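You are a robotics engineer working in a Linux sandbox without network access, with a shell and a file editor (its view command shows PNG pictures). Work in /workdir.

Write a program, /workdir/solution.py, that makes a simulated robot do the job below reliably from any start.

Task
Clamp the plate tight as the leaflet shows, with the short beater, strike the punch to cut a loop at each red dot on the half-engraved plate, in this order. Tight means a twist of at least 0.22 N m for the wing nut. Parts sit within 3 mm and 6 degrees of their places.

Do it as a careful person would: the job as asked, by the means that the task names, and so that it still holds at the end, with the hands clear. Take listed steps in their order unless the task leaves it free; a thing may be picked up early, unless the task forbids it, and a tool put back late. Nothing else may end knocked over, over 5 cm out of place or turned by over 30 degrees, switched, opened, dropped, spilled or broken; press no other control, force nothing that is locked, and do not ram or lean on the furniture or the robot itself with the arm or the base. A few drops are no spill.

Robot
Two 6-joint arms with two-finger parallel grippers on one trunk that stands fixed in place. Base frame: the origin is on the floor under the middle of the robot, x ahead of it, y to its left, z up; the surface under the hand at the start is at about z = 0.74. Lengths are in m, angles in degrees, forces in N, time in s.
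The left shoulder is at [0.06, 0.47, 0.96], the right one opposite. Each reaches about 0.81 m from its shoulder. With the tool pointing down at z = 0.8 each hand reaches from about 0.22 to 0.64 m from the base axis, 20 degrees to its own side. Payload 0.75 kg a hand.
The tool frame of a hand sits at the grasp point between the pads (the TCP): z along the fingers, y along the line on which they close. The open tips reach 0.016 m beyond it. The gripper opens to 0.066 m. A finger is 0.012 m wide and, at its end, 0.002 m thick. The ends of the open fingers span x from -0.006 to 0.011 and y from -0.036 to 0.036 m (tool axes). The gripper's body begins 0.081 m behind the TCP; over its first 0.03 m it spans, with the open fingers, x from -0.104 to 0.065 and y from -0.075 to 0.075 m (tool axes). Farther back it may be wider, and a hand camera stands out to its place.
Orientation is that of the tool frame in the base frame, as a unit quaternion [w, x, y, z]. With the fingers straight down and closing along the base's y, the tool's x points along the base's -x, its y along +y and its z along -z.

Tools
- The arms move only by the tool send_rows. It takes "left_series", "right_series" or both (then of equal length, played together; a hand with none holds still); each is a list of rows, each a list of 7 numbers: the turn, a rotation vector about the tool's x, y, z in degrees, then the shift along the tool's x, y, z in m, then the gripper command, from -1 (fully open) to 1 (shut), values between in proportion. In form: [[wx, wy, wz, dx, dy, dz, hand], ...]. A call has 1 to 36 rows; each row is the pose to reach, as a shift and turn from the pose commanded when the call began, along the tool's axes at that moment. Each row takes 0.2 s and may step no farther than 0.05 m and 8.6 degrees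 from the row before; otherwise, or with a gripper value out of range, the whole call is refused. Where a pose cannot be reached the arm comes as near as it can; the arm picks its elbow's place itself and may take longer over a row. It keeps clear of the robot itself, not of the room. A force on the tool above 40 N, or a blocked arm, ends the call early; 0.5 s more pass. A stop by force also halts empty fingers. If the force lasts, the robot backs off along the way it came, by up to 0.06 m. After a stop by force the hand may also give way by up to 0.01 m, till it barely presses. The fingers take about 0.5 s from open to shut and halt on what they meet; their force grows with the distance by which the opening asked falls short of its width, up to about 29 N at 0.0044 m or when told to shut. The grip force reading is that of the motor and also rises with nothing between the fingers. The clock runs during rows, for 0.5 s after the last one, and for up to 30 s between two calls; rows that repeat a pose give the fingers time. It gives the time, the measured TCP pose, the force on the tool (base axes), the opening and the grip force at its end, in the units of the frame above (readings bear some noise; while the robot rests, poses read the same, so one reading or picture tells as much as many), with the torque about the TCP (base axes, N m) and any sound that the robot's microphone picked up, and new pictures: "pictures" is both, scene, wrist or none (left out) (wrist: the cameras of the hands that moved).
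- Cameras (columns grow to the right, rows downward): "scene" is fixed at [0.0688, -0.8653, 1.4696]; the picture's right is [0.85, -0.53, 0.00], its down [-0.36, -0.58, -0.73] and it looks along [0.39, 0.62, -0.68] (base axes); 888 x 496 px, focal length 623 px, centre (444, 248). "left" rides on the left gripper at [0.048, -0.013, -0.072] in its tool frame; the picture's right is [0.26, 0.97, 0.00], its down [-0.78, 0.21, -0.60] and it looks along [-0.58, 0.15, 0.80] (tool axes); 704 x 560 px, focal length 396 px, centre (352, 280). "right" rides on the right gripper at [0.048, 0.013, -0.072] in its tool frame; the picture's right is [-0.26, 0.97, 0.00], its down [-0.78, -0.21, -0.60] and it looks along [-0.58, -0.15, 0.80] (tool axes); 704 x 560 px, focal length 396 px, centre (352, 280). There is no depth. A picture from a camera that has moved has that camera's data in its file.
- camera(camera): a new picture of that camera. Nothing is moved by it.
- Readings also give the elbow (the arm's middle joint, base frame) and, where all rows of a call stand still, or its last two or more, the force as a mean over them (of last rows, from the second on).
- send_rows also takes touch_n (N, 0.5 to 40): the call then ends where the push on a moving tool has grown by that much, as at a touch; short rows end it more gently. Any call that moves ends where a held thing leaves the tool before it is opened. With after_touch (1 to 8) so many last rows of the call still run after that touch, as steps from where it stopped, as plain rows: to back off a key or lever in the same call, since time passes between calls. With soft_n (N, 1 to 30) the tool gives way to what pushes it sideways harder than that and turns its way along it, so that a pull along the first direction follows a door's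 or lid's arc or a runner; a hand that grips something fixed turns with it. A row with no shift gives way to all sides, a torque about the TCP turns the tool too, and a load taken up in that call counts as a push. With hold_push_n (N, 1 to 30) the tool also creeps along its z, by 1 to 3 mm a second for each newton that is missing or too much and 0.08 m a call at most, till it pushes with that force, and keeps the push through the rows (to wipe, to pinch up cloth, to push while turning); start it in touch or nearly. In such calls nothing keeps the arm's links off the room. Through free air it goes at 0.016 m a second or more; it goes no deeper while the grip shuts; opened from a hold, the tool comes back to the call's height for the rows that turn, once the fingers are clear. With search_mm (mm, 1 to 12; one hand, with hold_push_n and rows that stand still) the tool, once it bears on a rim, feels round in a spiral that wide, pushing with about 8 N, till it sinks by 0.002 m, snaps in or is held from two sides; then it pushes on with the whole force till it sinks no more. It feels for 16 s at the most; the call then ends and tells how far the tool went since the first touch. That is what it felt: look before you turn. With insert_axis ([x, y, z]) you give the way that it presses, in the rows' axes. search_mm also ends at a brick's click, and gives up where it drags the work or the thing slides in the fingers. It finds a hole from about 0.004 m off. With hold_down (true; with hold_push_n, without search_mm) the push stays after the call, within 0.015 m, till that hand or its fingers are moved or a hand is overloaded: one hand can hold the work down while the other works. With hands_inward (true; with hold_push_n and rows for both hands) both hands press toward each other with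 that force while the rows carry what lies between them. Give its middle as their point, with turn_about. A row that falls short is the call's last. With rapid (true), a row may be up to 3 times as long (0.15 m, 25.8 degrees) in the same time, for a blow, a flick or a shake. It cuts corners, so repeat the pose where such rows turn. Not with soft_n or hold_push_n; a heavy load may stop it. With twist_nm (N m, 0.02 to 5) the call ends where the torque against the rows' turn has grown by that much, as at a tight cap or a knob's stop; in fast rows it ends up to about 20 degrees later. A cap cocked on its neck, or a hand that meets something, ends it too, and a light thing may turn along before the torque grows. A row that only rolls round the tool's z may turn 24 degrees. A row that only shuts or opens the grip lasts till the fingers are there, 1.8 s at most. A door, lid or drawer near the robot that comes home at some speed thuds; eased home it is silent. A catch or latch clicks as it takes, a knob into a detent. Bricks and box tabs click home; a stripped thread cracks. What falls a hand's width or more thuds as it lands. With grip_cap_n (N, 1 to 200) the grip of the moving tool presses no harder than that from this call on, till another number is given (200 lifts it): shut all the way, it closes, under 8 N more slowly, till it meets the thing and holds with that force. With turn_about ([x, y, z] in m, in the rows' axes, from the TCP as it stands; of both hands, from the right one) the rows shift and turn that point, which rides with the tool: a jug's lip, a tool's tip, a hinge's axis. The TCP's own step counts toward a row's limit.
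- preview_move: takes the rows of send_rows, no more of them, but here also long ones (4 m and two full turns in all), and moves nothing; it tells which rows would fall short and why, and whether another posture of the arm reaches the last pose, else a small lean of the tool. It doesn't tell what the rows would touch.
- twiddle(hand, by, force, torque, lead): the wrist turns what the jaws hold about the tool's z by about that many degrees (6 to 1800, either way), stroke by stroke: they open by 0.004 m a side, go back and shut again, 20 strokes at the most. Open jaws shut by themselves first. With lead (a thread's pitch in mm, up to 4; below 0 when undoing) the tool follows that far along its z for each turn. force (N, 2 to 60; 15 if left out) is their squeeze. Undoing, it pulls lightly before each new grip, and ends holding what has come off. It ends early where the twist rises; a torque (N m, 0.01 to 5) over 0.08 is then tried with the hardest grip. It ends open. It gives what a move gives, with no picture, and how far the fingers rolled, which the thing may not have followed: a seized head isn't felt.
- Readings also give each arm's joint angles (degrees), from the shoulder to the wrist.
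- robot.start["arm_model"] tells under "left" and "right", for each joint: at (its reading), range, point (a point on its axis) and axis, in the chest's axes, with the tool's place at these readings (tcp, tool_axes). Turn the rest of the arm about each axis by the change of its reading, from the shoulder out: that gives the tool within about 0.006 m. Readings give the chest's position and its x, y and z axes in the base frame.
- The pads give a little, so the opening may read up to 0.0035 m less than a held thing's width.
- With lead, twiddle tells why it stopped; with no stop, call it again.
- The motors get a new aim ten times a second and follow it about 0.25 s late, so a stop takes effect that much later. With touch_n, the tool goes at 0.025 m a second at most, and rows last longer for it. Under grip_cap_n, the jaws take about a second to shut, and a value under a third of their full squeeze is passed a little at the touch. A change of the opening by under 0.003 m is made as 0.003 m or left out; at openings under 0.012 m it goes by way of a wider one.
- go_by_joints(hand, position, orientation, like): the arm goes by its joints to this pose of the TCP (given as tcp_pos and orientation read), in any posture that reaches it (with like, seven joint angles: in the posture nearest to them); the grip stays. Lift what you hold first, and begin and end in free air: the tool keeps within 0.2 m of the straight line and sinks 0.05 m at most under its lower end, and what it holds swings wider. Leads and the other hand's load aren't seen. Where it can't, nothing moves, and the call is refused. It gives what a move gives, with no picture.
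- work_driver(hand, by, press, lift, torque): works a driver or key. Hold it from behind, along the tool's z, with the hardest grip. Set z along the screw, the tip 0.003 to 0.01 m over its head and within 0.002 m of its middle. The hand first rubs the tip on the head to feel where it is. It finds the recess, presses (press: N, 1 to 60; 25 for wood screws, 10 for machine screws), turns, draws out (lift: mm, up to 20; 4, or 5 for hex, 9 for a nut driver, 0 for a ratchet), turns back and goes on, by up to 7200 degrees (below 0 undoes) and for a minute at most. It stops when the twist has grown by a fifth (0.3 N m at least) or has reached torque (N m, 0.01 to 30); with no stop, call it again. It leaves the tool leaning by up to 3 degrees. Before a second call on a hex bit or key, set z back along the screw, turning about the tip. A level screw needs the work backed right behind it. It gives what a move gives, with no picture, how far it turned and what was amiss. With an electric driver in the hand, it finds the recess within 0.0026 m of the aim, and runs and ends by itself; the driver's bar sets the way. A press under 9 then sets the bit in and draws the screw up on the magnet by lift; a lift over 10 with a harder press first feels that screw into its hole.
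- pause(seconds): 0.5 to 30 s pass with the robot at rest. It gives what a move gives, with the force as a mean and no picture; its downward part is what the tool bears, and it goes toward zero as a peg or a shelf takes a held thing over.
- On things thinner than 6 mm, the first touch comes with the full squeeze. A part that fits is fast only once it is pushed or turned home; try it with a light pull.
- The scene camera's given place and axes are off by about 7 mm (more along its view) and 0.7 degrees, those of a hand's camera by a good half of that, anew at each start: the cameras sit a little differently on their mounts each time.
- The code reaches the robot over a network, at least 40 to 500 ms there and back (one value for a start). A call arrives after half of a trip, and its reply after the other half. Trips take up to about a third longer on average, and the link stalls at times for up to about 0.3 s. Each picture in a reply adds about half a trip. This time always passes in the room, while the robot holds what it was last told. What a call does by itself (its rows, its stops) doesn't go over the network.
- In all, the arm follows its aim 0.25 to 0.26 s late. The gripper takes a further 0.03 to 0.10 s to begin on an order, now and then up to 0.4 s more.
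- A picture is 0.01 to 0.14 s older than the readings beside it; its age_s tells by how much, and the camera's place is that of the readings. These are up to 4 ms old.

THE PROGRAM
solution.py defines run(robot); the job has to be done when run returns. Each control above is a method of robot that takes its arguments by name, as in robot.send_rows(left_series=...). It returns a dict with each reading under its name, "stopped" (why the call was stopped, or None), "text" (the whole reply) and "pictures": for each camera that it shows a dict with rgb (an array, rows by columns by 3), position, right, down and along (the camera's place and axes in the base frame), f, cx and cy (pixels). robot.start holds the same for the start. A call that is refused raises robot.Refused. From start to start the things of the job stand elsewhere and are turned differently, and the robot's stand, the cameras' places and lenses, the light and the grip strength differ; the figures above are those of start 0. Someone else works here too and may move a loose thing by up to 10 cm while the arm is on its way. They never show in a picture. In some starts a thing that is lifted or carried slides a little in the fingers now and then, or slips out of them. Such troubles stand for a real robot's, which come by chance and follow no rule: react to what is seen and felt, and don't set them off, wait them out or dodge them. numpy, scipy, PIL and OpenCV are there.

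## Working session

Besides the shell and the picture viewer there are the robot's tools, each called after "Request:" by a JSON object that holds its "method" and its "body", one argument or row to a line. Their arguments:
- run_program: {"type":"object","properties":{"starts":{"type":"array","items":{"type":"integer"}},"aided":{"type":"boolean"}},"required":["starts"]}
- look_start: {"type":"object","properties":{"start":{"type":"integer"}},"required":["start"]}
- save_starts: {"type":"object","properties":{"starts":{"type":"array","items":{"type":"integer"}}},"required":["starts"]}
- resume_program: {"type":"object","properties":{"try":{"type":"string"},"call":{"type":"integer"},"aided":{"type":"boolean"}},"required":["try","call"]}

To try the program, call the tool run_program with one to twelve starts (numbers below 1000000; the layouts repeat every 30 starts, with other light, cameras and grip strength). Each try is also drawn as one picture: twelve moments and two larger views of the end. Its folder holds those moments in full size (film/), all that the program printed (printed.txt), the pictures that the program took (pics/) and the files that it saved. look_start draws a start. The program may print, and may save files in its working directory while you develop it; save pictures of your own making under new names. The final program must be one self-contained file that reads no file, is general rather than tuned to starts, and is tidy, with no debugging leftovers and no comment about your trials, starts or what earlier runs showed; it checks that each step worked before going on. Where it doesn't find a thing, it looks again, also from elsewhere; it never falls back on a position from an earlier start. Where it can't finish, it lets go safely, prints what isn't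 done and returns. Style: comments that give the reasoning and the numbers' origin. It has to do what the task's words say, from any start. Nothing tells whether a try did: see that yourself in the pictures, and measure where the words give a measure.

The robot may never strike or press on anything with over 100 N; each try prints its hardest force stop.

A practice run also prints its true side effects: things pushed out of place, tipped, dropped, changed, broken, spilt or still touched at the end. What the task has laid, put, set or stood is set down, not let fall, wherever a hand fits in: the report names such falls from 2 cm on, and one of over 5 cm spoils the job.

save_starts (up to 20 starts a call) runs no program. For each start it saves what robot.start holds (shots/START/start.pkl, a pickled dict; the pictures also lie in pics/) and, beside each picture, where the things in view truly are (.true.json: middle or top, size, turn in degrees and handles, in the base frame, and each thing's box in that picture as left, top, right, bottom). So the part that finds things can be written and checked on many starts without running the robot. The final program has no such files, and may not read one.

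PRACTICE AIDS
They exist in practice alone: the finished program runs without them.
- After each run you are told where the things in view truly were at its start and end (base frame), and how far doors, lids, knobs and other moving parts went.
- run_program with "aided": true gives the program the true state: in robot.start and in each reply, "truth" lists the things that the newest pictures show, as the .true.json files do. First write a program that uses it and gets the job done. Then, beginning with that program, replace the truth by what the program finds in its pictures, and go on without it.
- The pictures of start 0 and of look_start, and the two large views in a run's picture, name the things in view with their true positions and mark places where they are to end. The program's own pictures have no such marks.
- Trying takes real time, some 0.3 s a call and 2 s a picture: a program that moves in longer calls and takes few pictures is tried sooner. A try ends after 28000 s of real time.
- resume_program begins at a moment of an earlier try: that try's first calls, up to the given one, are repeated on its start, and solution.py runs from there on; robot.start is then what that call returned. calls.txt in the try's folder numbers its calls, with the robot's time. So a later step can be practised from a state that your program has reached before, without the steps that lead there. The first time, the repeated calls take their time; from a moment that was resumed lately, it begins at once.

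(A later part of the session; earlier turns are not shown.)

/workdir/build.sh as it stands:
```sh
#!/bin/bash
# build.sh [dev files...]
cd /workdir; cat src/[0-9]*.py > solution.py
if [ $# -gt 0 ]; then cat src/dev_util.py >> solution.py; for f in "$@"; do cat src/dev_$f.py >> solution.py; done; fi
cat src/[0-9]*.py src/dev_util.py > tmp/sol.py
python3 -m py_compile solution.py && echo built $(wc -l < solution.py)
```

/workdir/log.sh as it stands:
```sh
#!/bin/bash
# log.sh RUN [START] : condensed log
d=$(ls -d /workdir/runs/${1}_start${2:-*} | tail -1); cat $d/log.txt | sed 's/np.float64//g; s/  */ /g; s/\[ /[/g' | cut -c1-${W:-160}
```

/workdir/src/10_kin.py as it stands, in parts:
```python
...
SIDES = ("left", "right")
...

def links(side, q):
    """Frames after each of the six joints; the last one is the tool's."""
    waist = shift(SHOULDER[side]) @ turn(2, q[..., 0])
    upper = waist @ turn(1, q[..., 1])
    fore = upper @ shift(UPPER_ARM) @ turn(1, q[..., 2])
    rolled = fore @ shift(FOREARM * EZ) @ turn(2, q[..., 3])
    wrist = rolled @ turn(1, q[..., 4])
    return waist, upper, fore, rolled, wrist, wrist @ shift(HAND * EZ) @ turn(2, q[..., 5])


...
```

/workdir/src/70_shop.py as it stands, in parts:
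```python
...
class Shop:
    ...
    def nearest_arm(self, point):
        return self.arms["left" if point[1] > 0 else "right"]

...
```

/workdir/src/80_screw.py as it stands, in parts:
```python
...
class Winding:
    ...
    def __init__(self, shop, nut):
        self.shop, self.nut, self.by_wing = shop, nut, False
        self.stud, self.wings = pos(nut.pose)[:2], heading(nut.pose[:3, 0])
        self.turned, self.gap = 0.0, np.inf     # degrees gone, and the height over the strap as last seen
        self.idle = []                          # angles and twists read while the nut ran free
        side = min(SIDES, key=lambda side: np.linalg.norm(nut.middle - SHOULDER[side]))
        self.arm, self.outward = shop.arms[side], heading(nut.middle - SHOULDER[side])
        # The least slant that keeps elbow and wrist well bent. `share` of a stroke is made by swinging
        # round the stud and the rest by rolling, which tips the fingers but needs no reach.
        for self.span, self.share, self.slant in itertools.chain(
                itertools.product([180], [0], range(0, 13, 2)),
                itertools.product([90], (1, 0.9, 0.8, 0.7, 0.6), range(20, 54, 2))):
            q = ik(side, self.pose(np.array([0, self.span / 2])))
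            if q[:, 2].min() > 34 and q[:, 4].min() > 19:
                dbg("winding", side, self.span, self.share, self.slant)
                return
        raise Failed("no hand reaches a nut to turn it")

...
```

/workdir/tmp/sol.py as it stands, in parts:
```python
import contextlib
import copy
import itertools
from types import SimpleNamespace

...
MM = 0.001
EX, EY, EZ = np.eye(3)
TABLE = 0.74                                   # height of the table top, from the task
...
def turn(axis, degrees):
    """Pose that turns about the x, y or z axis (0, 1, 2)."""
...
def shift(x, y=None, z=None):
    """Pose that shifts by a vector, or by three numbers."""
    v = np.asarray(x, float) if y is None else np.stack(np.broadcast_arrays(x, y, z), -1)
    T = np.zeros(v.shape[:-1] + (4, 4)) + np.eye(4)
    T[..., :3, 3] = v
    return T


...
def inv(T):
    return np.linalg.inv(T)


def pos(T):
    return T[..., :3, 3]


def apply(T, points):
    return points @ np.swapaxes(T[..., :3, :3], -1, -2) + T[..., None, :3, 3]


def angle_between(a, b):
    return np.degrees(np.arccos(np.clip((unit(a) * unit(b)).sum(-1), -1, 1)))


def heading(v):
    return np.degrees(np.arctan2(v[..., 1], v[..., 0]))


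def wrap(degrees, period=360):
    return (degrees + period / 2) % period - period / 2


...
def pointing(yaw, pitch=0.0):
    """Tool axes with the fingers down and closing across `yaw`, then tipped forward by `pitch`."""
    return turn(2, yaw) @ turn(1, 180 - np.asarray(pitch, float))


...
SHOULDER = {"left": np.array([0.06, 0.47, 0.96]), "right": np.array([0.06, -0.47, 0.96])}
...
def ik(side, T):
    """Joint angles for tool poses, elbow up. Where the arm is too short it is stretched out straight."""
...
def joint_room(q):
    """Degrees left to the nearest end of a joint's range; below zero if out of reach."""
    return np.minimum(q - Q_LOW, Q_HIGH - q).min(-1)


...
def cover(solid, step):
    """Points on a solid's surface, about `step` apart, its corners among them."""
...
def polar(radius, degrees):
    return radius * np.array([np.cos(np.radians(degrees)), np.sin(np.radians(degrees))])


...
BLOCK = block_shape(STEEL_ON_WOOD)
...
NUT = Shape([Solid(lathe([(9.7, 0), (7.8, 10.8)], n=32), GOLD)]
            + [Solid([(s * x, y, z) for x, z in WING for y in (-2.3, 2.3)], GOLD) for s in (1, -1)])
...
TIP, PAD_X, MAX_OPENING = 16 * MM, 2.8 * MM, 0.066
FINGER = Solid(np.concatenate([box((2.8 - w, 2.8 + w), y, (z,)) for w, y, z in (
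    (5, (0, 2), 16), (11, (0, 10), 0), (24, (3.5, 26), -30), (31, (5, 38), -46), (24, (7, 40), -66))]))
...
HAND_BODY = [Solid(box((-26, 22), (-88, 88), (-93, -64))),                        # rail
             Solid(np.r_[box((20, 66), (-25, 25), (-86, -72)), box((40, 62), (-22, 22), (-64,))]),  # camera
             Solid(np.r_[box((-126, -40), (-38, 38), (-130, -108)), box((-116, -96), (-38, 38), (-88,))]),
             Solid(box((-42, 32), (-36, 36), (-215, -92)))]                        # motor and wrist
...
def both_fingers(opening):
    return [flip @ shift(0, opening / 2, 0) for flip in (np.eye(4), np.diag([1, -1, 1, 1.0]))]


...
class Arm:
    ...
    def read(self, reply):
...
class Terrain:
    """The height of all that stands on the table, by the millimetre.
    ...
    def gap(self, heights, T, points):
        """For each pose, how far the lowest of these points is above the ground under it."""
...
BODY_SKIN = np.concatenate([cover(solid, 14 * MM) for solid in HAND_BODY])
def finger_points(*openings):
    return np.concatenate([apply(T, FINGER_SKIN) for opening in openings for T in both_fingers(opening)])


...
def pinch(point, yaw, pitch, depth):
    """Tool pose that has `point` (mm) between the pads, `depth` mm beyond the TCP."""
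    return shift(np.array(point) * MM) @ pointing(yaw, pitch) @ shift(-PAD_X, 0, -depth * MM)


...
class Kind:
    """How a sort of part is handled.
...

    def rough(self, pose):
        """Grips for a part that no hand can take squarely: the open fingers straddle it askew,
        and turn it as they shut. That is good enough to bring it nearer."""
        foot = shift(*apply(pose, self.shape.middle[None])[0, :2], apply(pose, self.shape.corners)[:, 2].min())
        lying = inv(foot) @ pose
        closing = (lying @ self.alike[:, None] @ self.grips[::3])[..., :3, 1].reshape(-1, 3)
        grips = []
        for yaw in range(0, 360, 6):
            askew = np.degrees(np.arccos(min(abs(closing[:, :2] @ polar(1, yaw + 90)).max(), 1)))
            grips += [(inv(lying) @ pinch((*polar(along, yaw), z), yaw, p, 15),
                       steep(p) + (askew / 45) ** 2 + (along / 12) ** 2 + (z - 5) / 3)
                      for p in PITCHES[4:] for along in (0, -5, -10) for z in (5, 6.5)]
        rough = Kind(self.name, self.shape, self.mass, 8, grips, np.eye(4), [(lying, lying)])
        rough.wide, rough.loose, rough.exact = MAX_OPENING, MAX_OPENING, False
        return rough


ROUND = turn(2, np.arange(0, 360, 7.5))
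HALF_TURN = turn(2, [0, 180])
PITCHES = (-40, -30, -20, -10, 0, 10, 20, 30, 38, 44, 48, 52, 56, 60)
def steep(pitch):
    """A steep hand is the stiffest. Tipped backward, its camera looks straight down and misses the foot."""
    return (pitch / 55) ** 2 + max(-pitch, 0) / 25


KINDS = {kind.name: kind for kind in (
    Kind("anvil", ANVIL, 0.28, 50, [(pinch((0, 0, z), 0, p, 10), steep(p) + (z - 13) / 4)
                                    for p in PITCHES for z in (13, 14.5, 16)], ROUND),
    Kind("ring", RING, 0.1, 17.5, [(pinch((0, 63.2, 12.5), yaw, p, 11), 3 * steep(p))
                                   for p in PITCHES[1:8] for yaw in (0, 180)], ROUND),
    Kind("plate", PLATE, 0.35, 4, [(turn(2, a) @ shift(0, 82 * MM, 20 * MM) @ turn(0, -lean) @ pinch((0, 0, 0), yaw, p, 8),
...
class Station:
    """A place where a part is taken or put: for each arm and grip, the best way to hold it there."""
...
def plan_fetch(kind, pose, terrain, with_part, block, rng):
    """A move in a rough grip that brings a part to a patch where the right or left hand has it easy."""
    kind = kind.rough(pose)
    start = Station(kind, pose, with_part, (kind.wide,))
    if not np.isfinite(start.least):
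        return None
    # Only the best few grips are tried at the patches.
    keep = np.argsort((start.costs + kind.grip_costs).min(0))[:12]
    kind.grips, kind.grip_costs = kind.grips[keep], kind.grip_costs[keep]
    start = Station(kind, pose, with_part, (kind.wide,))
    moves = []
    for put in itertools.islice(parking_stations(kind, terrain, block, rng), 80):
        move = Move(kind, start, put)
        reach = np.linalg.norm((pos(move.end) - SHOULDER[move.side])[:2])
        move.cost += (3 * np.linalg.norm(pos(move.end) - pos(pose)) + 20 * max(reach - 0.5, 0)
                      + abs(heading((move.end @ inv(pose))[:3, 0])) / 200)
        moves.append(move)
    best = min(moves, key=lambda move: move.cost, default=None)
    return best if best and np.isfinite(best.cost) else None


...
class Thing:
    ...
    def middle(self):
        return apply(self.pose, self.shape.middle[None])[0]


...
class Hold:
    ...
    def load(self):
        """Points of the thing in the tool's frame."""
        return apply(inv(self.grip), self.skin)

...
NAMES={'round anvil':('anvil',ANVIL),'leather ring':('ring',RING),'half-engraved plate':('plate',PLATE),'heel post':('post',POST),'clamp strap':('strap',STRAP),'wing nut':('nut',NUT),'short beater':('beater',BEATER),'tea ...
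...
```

```bash
cd /workdir/tmp; cat > a4.py <<'E'
from sol import *
L=pickle.load(open('layouts.pkl','rb'))
SH={n:s for n,s in NAMES.values()}
rng=np.random.default_rng(0)
for k,name,at in ((0,'strap',(.64,-.111)),(3,'nut',(.696,-.167)),(13,'nut',(.623,-.053))):
    B=L[k]['block']; P=L[k]['parts']
    U=min((U for m,U in P if m==name),key=lambda U:np.linalg.norm(pos(U)[:2]-at)); mid=apply(U,SH[name].middle[None])[0]
    t=Terrain([(BLOCK,B)]+[(SH[m],V) for m,V in P if m in('leaflet','stand','punch')])
    print(k,name,mid.round(3),'D',np.linalg.norm((mid-SHOULDER['right'])[:2]).round(3),'out',heading(mid-SHOULDER['right']).round(),'part',heading(U[:3,0]).round(),heading(U[:3,2]).round())
    n=200000
    yaw,pitch,roll=rng.uniform((-40,20,-180),(110,60,180),(n,3)).T
    for z,back in ((5,0),(5,10),(9,10),(14,10)):
        T=shift(mid[0],mid[1],TABLE+z*MM)@turn(2,yaw)@shift(-back*MM,0,0)@pointing(0,pitch)@turn(2,roll)@shift(-PAD_X,0,-15*MM)
        q=ik('right',T); room=joint_room(q+[0,-1.3,4,0,0,0]); ok=np.flatnonzero(room>1.5)[:12000]
        gb=t.gap(t.wide,T[ok],BODY_SKIN); gt=t.gap(t.tight,T[ok],BODY_SKIN); gf=t.gap(t.tight,T[ok],finger_points(.0)[::2])
        for lab,g in (('wide',gb),('tight',gt)):
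            m=(g>2*MM)&(gf>.4*MM); i=ok[m]
            s=' '.join('(y%.0f p%.0f r%.0f)'%(yaw[j],pitch[j],roll[j]) for j in i[np.argsort(abs(wrap(roll[i],180)))[:4]])
            print('  z',z,'back',back,lab,m.sum(),s)
E
time python3 a4.py
```

```text
0 strap [ 0.64 -0.11  0.75] D 0.682 out 32.0 part -93.0 0.0
  z 5 back 0 wide 1819 (y55 p36 r-180) (y57 p32 r-0) (y64 p37 r-0) (y68 p39 r180)
  z 5 back 0 tight 2076 (y55 p36 r-180) (y57 p32 r-0) (y64 p37 r-0) (y68 p39 r180)
  z 5 back 10 wide 2211 (y55 p36 r-180) (y57 p32 r-0) (y64 p37 r-0) (y68 p39 r180)
  z 5 back 10 tight 2458 (y55 p36 r-180) (y57 p32 r-0) (y64 p37 r-0) (y68 p39 r180)
  z 9 back 10 wide 2940 (y55 p36 r-180) (y57 p32 r-0) (y64 p37 r-0) (y68 p39 r180)
  z 9 back 10 tight 3312 (y55 p36 r-180) (y57 p32 r-0) (y51 p40 r-180) (y64 p37 r-0)
  z 14 back 10 wide 3872 (y55 p36 r-180) (y57 p32 r-0) (y64 p37 r-0) (y68 p39 r180)
  z 14 back 10 tight 4465 (y55 p36 r-180) (y77 p56 r-0) (y57 p32 r-0) (y51 p40 r-180)
3 nut [ 0.68 -0.16  0.75] D 0.695 out 26.0 part -104.0 166.0
  z 5 back 0 wide 56 (y54 p37 r-26) (y34 p31 r42) (y36 p29 r-136) (y42 p32 r44)
  z 5 back 0 tight 64 (y54 p37 r-26) (y35 p31 r-142) (y40 p34 r39) (y38 p31 r-140)
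  z 5 back 10 wide 123 (y58 p36 r-12) (y64 p44 r-15) (y62 p39 r-17) (y60 p37 r161)
  z 5 back 10 tight 134 (y58 p36 r-12) (y64 p44 r-15) (y62 p39 r-17) (y60 p37 r161)
  z 9 back 10 wide 455 (y63 p44 r-1) (y64 p42 r-179) (y63 p41 r178) (y55 p34 r177)
  z 9 back 10 tight 490 (y63 p44 r-1) (y64 p42 r-179) (y63 p41 r178) (y55 p34 r177)
  z 14 back 10 wide 1410 (y44 p33 r180) (y44 p33 r180) (y55 p32 r0) (y65 p49 r-0)
  z 14 back 10 tight 1552 (y44 p33 r180) (y44 p33 r180) (y55 p32 r0) (y65 p49 r-0)
13 nut [ 0.63 -0.04  0.75] D 0.712 out 37.0 part 136.0 46.0
  z 5 back 0 wide 910 (y59 p44 r0) (y56 p44 r0) (y53 p48 r-0) (y45 p38 r180)
  z 5 back 0 tight 986 (y59 p44 r0) (y56 p44 r0) (y53 p48 r-0) (y45 p38 r180)
  z 5 back 10 wide 1831 (y58 p42 r-0) (y59 p44 r0) (y61 p43 r-0) (y64 p50 r-0)
  z 5 back 10 tight 1981 (y58 p42 r-0) (y59 p44 r0) (y61 p43 r-0) (y64 p50 r-0)
  z 9 back 10 wide 2925 (y58 p42 r-0) (y60 p39 r0) (y53 p54 r0) (y61 p43 r-0)
  z 9 back 10 tight 3069 (y58 p42 r-0) (y60 p39 r0) (y53 p54 r0) (y61 p43 r-0)
  z 14 back 10 wide 4158 (y58 p42 r-0) (y60 p39 r0) (y37 p39 r0) (y27 p38 r-0)
  z 14 back 10 tight 4299 (y58 p42 r-0) (y60 p39 r0) (y37 p39 r0) (y27 p38 r-0)
real	0m21.731s
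user	0m19.286s
sys	0m0.898s
```

```bash
cd /workdir; python3 - <<'E'
s=open('src/60_plan.py').read()
a=s.index('    def rough(self, pose):'); b=s.index('ROUND = turn')
s=s[:a]+'''    def rough(self, pose, opening):
        """Grips for a part that no hand can take squarely: the open fingers straddle it askew,
        and turn it as they shut. That is good enough to bring it nearer."""
        foot = shift(*apply(pose, self.shape.middle[None])[0, :2], apply(pose, self.shape.corners)[:, 2].min())
        lying = inv(foot) @ pose
        yaw, pitch, along, aside, z = np.array(list(itertools.product(
            range(0, 360, 5), PITCHES[4:], (0, -5, -10, -15), (0, -4, 4), (5, 6.5, 9)))).T
        grips = inv(lying) @ turn(2, yaw) @ pinch(np.c_[along, aside, z], 0, pitch, 15)
        closing = (lying @ self.alike[:, None] @ self.grips[::3])[..., :3, 1].reshape(-1, 3)
        askew = np.degrees(np.arccos(np.minimum(abs(closing[:, :2] @ polar(1, yaw + 90)).max(0), 1)))
        costs = steep(pitch) + (askew / 45) ** 2 + (along / 12) ** 2 + abs(aside) / 12 + (z - 5) / 3
        # The part has to lie between the middles of the pads.
        skin = np.concatenate([cover(solid, 5 * MM) for solid in self.shape.solids])
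        between = abs(apply(inv(grips), skin)[..., ::2] - (PAD_X, 6 * MM)).max(-1) < 6 * MM
        keep = between.sum(1) >= 4
        rough = Kind(self.name, self.shape, self.mass, 8, zip(grips[keep], costs[keep]), np.eye(4), [(lying, lying)])
        rough.wide, rough.loose, rough.exact = opening, MAX_OPENING, False
        return rough


'''+s[b:]
s=s.replace("    return (pitch / 55) ** 2 + max(-pitch, 0) / 25","    return (pitch / 55) ** 2 + np.maximum(-pitch, 0) / 25")
s=s.replace('''    kind = kind.rough(pose)
    start = Station(kind, pose, with_part, (kind.wide,))
    if not np.isfinite(start.least):
        return None
''','''    # The wider the fingers, the surer the grip; but the block or the leaflet may leave no room for them.
    for kind in map(functools.partial(kind.rough, pose), np.array([66, 52, 42, 34]) * MM):
        start = Station(kind, pose, with_part, (kind.wide,))
        if np.isfinite(start.least):
            break
    else:
        return None
''')
open('src/60_plan.py','w').write(s)
s=open('src/10_kin.py').read()
s=s.replace("import copy\n","import copy\nimport functools\n")
open('src/10_kin.py','w').write(s)
E
./build.sh; cd tmp; cat > a5.py <<'E'
from sol import *
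import time
L=pickle.load(open('layouts.pkl','rb'))
SH={n:s for n,s in NAMES.values()}
for k,name,at in ((0,'strap',(.64,-.111)),(3,'nut',(.696,-.167)),(13,'nut',(.623,-.053)),(27,'post',(.645,-.014))):
    B=L[k]['block']; P=L[k]['parts']
    U=min((U for m,U in P if m==name),key=lambda U:np.linalg.norm(pos(U)[:2]-at))
    own=Terrain([(BLOCK,B)]+[(SH[m],V) for m,V in P if m in('leaflet','stand','punch') or V is U])
    al=Terrain([(BLOCK,B)]+[(SH[m],V) for m,V in P])
    for o in (66,52,42,34,28):
        t0=time.time(); r=KINDS[name].rough(U,o*MM); s=Station(r,U,own,(r.wide,)); s2=Station(r,U,al,(r.wide,))
        c=(s.costs+r.grip_costs).min(0); T=U@r.grips[c.argmin()]
        print(k,name,o,len(r.grips),'%.1f (%d) %.1f'%(s.least,np.isfinite(c).sum(),s2.least),'yaw %.0f tilt %.0f'%(heading(T[:3,2]),angle_between(T[:3,2],-EZ)),(pos(T@shift(PAD_X,0,.015))-apply(U,SH[name].middle[None])[0])*1e3,'%.1fs'%(time.time()-t0))
E
python3 a5.py
```

```text
built 2570
0 strap 66 23940 inf (0) inf yaw -0 tilt 0 [ 0.  0. -1.] 1.4s
0 strap 52 23940 5.8 (6) 5.8 yaw 75 tilt 44 [ -0.02 -15.52  -1.  ] 1.0s
0 strap 42 23940 4.2 (37) 4.2 yaw 75 tilt 44 [-2.59 -9.66 -1.  ] 0.9s
0 strap 34 23940 3.8 (43) 3.8 yaw 70 tilt 38 [ 2.05 -6.07 -1.  ] 1.6s
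0 strap 28 23940 5.8 (4) 5.8 yaw 75 tilt 44 [ -0.02 -15.52  -1.  ] 0.9s
3 nut 66 20118 inf (0) inf yaw -1 tilt 0 [ 0.    0.   -1.66] 1.1s
3 nut 52 20118 inf (0) inf yaw -1 tilt 0 [ 0.    0.   -1.66] 0.9s
3 nut 42 20118 inf (0) inf yaw -1 tilt 0 [ 0.    0.   -1.66] 1.2s
3 nut 34 20118 inf (0) inf yaw -1 tilt 0 [ 0.    0.   -1.66] 0.9s
3 nut 28 20118 inf (0) inf yaw -1 tilt 0 [ 0.    0.   -1.66] 1.1s
13 nut 66 20118 inf (0) inf yaw 40 tilt 0 [ 0.    0.   -1.66] 1.2s
13 nut 52 20118 4.7 (14) 4.8 yaw 65 tilt 48 [ -0.6  -10.75  -1.66] 0.9s
13 nut 42 20118 4.1 (23) 4.8 yaw 60 tilt 44 [ -1.54 -10.66  -1.66] 1.1s
13 nut 34 20118 inf (0) inf yaw 40 tilt 0 [ 0.    0.   -1.66] 0.9s
13 nut 28 20118 inf (0) inf yaw 40 tilt 0 [ 0.    0.   -1.66] 1.0s
27 post 66 14916 inf (0) inf yaw -0 tilt 0 [  0.   0. -15.] 1.4s
27 post 52 14916 inf (0) inf yaw -0 tilt 0 [  0.   0. -15.] 1.3s
27 post 42 14916 inf (0) inf yaw -0 tilt 0 [  0.   0. -15.] 1.4s
27 post 34 14916 inf (0) inf yaw -0 tilt 0 [  0.   0. -15.] 1.3s
27 post 28 14916 inf (0) inf yaw -0 tilt 0 [  0.   0. -15.] 1.3s
```

```bash
cd /workdir/tmp; cat > a6.py <<'E'
from sol import *
L=pickle.load(open('layouts.pkl','rb'))
SH={n:s for n,s in NAMES.values()}
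k,name,at=3,'nut',(.696,-.167)
B=L[k]['block']; P=L[k]['parts']
U=min((U for m,U in P if m==name),key=lambda U:np.linalg.norm(pos(U)[:2]-at)); mid=apply(U,NUT.middle[None])[0]
print([(m,pos(V).round(3),heading(V[:3,0])) for m,V in P if m=='leaflet'])
al=Terrain([(BLOCK,B)]+[(SH[m],V) for m,V in P],0)
c=((mid[:2]-al.CORNER)/MM).astype(int); H=np.clip((al.tight-TABLE)/.1,0,1)**.5*255
im=cv2.resize(H[c[0]-130:c[0]+100,c[1]-150:c[1]+100].astype(np.uint8)[::-1,::-1],None,fx=2,fy=2); cv2.imwrite('a.png',im)
t=Terrain([(BLOCK,B)]+[(SH[m],V) for m,V in P if m in('leaflet',) or V is U],1)
rng=np.random.default_rng(0); n=600000
yaw,pitch,roll,al_,sd,z,flip=rng.uniform((10,20,-25,-22,-12,5,0),(110,58,25,5,12,15,1),(n,7)).T
T=shift(mid[0],mid[1],TABLE)@turn(2,yaw)@shift(al_*MM,sd*MM,z*MM)@pointing(0,pitch)@turn(2,roll+180*(flip>.5))@shift(-PAD_X,0,-15*MM)
room=joint_room(ik('right',T)+[0,-1.3,4,0,0,0]); ok=np.flatnonzero(room>1.5)
skin=np.concatenate([cover(s,5*MM) for s in NUT.solids])
cor=np.concatenate([s.corners for s in HAND_BODY]); ok=ok[t.gap(t.wide,T[ok],cor)>2*MM]
p=apply(inv(T[ok])@U,skin); ok=ok[(abs(p[...,::2]-(PAD_X,6*MM)).max(-1)<6*MM).sum(1)>=4]
print(len(ok))
for o in (52,42,34,28):
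    i=ok[t.gap(t.tight,T[ok],np.concatenate([apply(F,FINGER.corners) for F in both_fingers(o*MM)]))>.4*MM]
    i=i[t.gap(t.tight,T[i],finger_points(o*MM))>.4*MM]; i=i[t.gap(t.wide,T[i],BODY_SKIN)>2*MM]
    print(o,len(i)); 
    for j in i[np.argsort(z[i])[:6]]: print('   yaw %.0f pitch %.0f roll %.0f flip %d along %.0f side %.0f z %.1f'%(yaw[j],pitch[j],roll[j],flip[j]>.5,al_[j],sd[j],z[j]))
E
python3 a6.py
```

```text
[('leaflet', array([ 0.74, -0.14,  0.74]), np.float64(2.0))]
19220
52 78
   yaw 12 pitch 32 roll 20 flip 0 along -3 side -11 z 9.2
   yaw 24 pitch 29 roll 24 flip 0 along -0 side -7 z 9.7
   yaw 12 pitch 33 roll 23 flip 0 along 5 side -6 z 10.1
   yaw 17 pitch 29 roll 17 flip 0 along -3 side -10 z 10.2
   yaw 18 pitch 30 roll 23 flip 0 along 1 side -7 z 10.2
   yaw 21 pitch 32 roll 23 flip 0 along 4 side 1 z 10.4
42 101
   yaw 18 pitch 32 roll 20 flip 0 along -3 side -11 z 8.5
   yaw 23 pitch 31 roll 22 flip 0 along 3 side -8 z 8.7
   yaw 28 pitch 31 roll 25 flip 0 along 2 side -8 z 8.7
   yaw 13 pitch 30 roll 25 flip 0 along 1 side -10 z 9.1
   yaw 11 pitch 33 roll 19 flip 0 along 3 side -6 z 9.1
   yaw 48 pitch 35 roll 25 flip 1 along -1 side -11 z 9.4
34 115
   yaw 23 pitch 30 roll 24 flip 0 along -1 side -8 z 7.9
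   yaw 42 pitch 35 roll 24 flip 0 along 1 side -12 z 8.4
   yaw 44 pitch 37 roll 25 flip 0 along 1 side -11 z 8.8
   yaw 47 pitch 35 roll 19 flip 1 along 4 side -9 z 9.3
   yaw 48 pitch 35 roll 25 flip 1 along -1 side -11 z 9.4
   yaw 47 pitch 35 roll 24 flip 1 along 4 side -9 z 9.6
28 95
   yaw 48 pitch 33 roll 24 flip 1 along 1 side -8 z 8.4
   yaw 48 pitch 35 roll 19 flip 1 along 1 side -10 z 8.9
   yaw 47 pitch 35 roll 19 flip 1 along 4 side -9 z 9.3
   yaw 46 pitch 34 roll 19 flip 1 along 3 side -7 z 9.3
   yaw 47 pitch 35 roll 24 flip 1 along 4 side -9 z 9.6
   yaw 49 pitch 40 roll 24 flip 0 along 4 side -8 z 10.2
```

View /workdir/tmp/a.png

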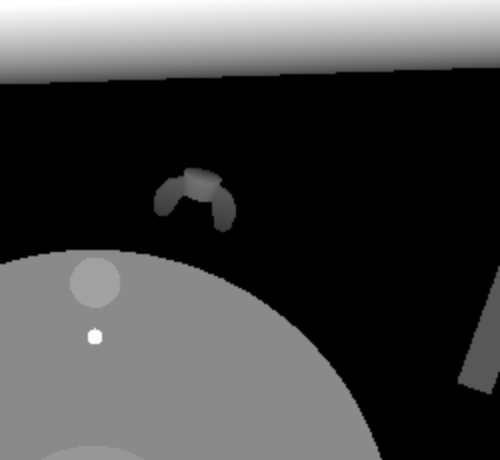

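```bash
cd /workdir; python3 - <<'E'
s=open('src/60_plan.py').read()
s=s.replace('''    def rough(self, pose, opening):
        """Grips for a part that no hand can take squarely: the open fingers straddle it askew,
        and turn it as they shut. That is good enough to bring it nearer."""
''','''    def rough(self, pose, roll, opening):
        """Grips for a part that no hand can take squarely: the open fingers straddle it askew,
        and turn it as they shut. That is good enough to bring it nearer."""
''')
s=s.replace('''        yaw, pitch, along, aside, z = np.array(list(itertools.product(
            range(0, 360, 5), PITCHES[4:], (0, -5, -10, -15), (0, -4, 4), (5, 6.5, 9)))).T
        grips = inv(lying) @ turn(2, yaw) @ pinch(np.c_[along, aside, z], 0, pitch, 15)
        closing = (lying @ self.alike[:, None] @ self.grips[::3])[..., :3, 1].reshape(-1, 3)
        askew = np.degrees(np.arccos(np.minimum(abs(closing[:, :2] @ polar(1, yaw + 90)).max(0), 1)))
''','''        outward = heading(pos(pose) - SHOULDER[nearest_side(pos(pose))])
        yaw, pitch, along, aside, z = np.array(list(itertools.product(
            outward + np.arange(-90, 90, 5), PITCHES[4:], range(-15, 6, 5), range(-8, 9, 4), (5, 6.5, 9, 10.5)))).T
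        grips = (turn(2, yaw) @ shift(along * MM, aside * MM, z * MM) @ pointing(0, pitch) @ turn(2, roll)
                 @ shift(-PAD_X, 0, -15 * MM))
        square = np.unique((lying @ self.alike[:, None] @ self.grips)[..., :3, 1].reshape(-1, 3).round(2), axis=0)
        askew = np.degrees(np.arccos(np.minimum(abs(square @ grips[:, :3, 1].T).max(0), 1)))
        grips = inv(lying) @ grips
''')
s=s.replace('''    for kind in map(functools.partial(kind.rough, pose), np.array([66, 52, 42, 34]) * MM):
        start = Station(kind, pose, with_part, (kind.wide,))
''','''    # Rolled a little, the hand lifts one side of its body over the block's edge.
    for kind in (kind.rough(pose, roll, opening * MM) for roll in (0, 22, -22) for opening in (66, 52, 42, 34)):
        start = Station(kind, pose, with_part, (kind.wide,))
''')
open('src/60_plan.py','w').write(s)
s=open('src/10_kin.py').read()
s=s.replace("import functools\n","")
s=s.replace('''def links(side, q):''','''def nearest_side(point):
    return "left" if point[1] > 0 else "right"


def links(side, q):''')
open('src/10_kin.py','w').write(s)
s=open('src/70_shop.py').read()
s=s.replace('''self.arms["left" if point[1] > 0 else "right"]''','self.arms[nearest_side(point)]')
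open('src/70_shop.py','w').write(s)
s=open('src/80_screw.py').read()
s=s.replace('''min(SIDES, key=lambda side: np.linalg.norm(nut.middle - SHOULDER[side]))''','nearest_side(nut.middle)')
open('src/80_screw.py','w').write(s)
E
grep -n "for kind in (kind" -B3 -A8 src/60_plan.py; W=170 ./log.sh 044 93 | sed -n '/STATE p0/,$p' | head -20;  W=170 ./log.sh 044 116 | head -40 | tail -28
```

```text
229-    """A move in a rough grip that brings a part to a patch where the right or left hand has it easy."""
230-    # The wider the fingers, the surer the grip; but the block or the leaflet may leave no room for them.
231-    # Rolled a little, the hand lifts one side of its body over the block's edge.
232:    for kind in (kind.rough(pose, roll, opening * MM) for roll in (0, 22, -22) for opening in (66, 52, 42, 34)):
233-        start = Station(kind, pose, with_part, (kind.wide,))
234-        if np.isfinite(start.least):
235-            break
236-    else:
237-        return None
238-    # Only the best few grips are tried at the patches.
239-    keep = np.argsort((start.costs + kind.grip_costs).min(0))[:12]
240-    kind.grips, kind.grip_costs = kind.grips[keep], kind.grip_costs[keep]
[143 320s] STATE p0 at call 143
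[143 320s] fetch ring left 1.46 [0.57 0.14 0.74] [0.56 0.43 0.74]
[146 359s] take ring m1.00/229 [-1.5 0.4 -0.5] #11
[149 364s] line_up 1 0.8074
[151 366s] at [0.06 -0.32 -0.21] [-0.05 0.01 -0.37]
[152 368s] width 0
[152 368s] TROUBLE the ring is not in the hand
[154 370s] dropped ring [0.57 0.14 0.74] [57.9 253.2 -21.4] y84.0 t0 #12
[158 376s] find ring 0 [(0.98)]
[158 376s] fetch ring left 1.497 [0.57 0.14 0.74] [0.56 0.44 0.74]
[160 410s] take ring m1.00/220 [-0.4 -0.5 0.4] #13
[164 416s] line_up 3 0.791
[166 418s] at [0.45 -0.66 -0.14] [0.36 0.32 -0.33]
[167 420s] width 0
[167 420s] TROUBLE the ring is not in the hand
[169 422s] dropped ring [0.57 0.14 0.74] [57.9 253.2 -21.4] y84.0 t0 #14
[173 428s] find ring 0 [(0.99)]
[173 428s] fetch ring left 1.457 [0.57 0.14 0.74] [0.43 0.35 0.74]
[175 462s] take ring m1.00/215 [-0.4 -0.7 0.5] #15
[177 465s] line_up 0 0.9082
[78 220s] take nut m0.96/96 [-0.8 0. 2.6] #1
[79 222s] line_up 0 0.633
[81 225s] at [0.13 -0.65 0.25] [1.61 0.94 3.08]
[82 227s] width 0
[82 227s] TROUBLE the nut is not in the hand
[85 231s] dropped nut [0.74 -0.26 0.75] [-139.7 -180.3 -23.4] y74.0 t110 [268.2 -295.1 -23.4] y144.0 t110 [-185.6 -71.7 -23.4] y-70.0 t110 #2
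[88 236s] find nut 0 [(1.0)]
[88 236s] STATE fetched at call 88
[88 236s] plan anvil left True 0.429 0.429 0 20 20
[91 252s] take anvil m0.78/204 [-1.1 -0.5 0.6] #3
[92 254s] line_up 0 0.3829
[94 256s] at [0.05 -0.57 0.11] [1.11 0.55 1.56]
[95 258s] width 0.0488
[100 269s] line_up 1 0.5336
[100 269s] align anvil m0.94/182 m0.98/180 [0.29 -0.28 0.75] [7.31 -0.17 23.36] #4
[103 273s] line_up 1 0.3763
[103 273s] align anvil m0.92/182 m0.97/136 [-0.16 -0.09 0.82] [7.47 -0.19 23.1 ] #5
[105 276s] press 0.948 2.5 [-5.5 4.9 0.1] [-0.28 0.23]
[105 276s] seat 0.948 [-5.5 4.9 0.1]
[109 282s] inspect anvil m0.94/126 m0.96/193 [0.29 0.22 0.34 0.52 0.47 0.01] #6
[109 282s] met anvil [-0.05 0.13 0.02] 0.1205 -45
[109 282s] STATE p0 at call 109
[109 282s] plan ring left True 0.25 0.25 0 0 0
[111 290s] take ring m1.00/225 [-0.3 0. -0.7] #7
[112 294s] line_up 0 0.9157
[114 296s] at [0.05 -0.36 -0.22] [0.43 0.19 0.57]
[115 298s] width 0.0166
[121 310s] line_up 2 0.5109
```

```bash
cd /workdir; wc -l src/*.py; cat build.sh; cat log.sh
```

```text
   203 src/10_kin.py
   189 src/20_shapes.py
   222 src/30_vision.py
   224 src/40_arm.py
   120 src/50_calib.py
   197 src/55_search.py
   250 src/60_plan.py
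    48 src/65_places.py
   197 src/70_shop.py
   243 src/75_handle.py
   110 src/78_build.py
   225 src/80_screw.py
   309 src/85_strike.py
    40 src/90_run.py
     5 src/dev_a.py
     5 src/dev_b.py
    19 src/dev_c.py
    24 src/dev_close.py
    16 src/dev_d.py
    25 src/dev_e.py
    13 src/dev_f.py
    20 src/dev_g.py
    17 src/dev_h.py
    15 src/dev_r.py
    33 src/dev_survey.py
    36 src/dev_t.py
    15 src/dev_u.py
   111 src/dev_util.py
  2931 total
#!/bin/bash
# build.sh [dev files...]
cd /workdir; cat src/[0-9]*.py > solution.py
if [ $# -gt 0 ]; then cat src/dev_util.py >> solution.py; for f in "$@"; do cat src/dev_$f.py >> solution.py; done; fi
cat src/[0-9]*.py src/dev_util.py > tmp/sol.py
python3 -m py_compile solution.py && echo built $(wc -l < solution.py)
#!/bin/bash
# log.sh RUN [START] : condensed log
d=$(ls -d /workdir/runs/${1}_start${2:-*} | tail -1); cat $d/log.txt | sed 's/np.float64//g; s/  */ /g; s/\[ /[/g' | cut -c1-${W:-160}
```

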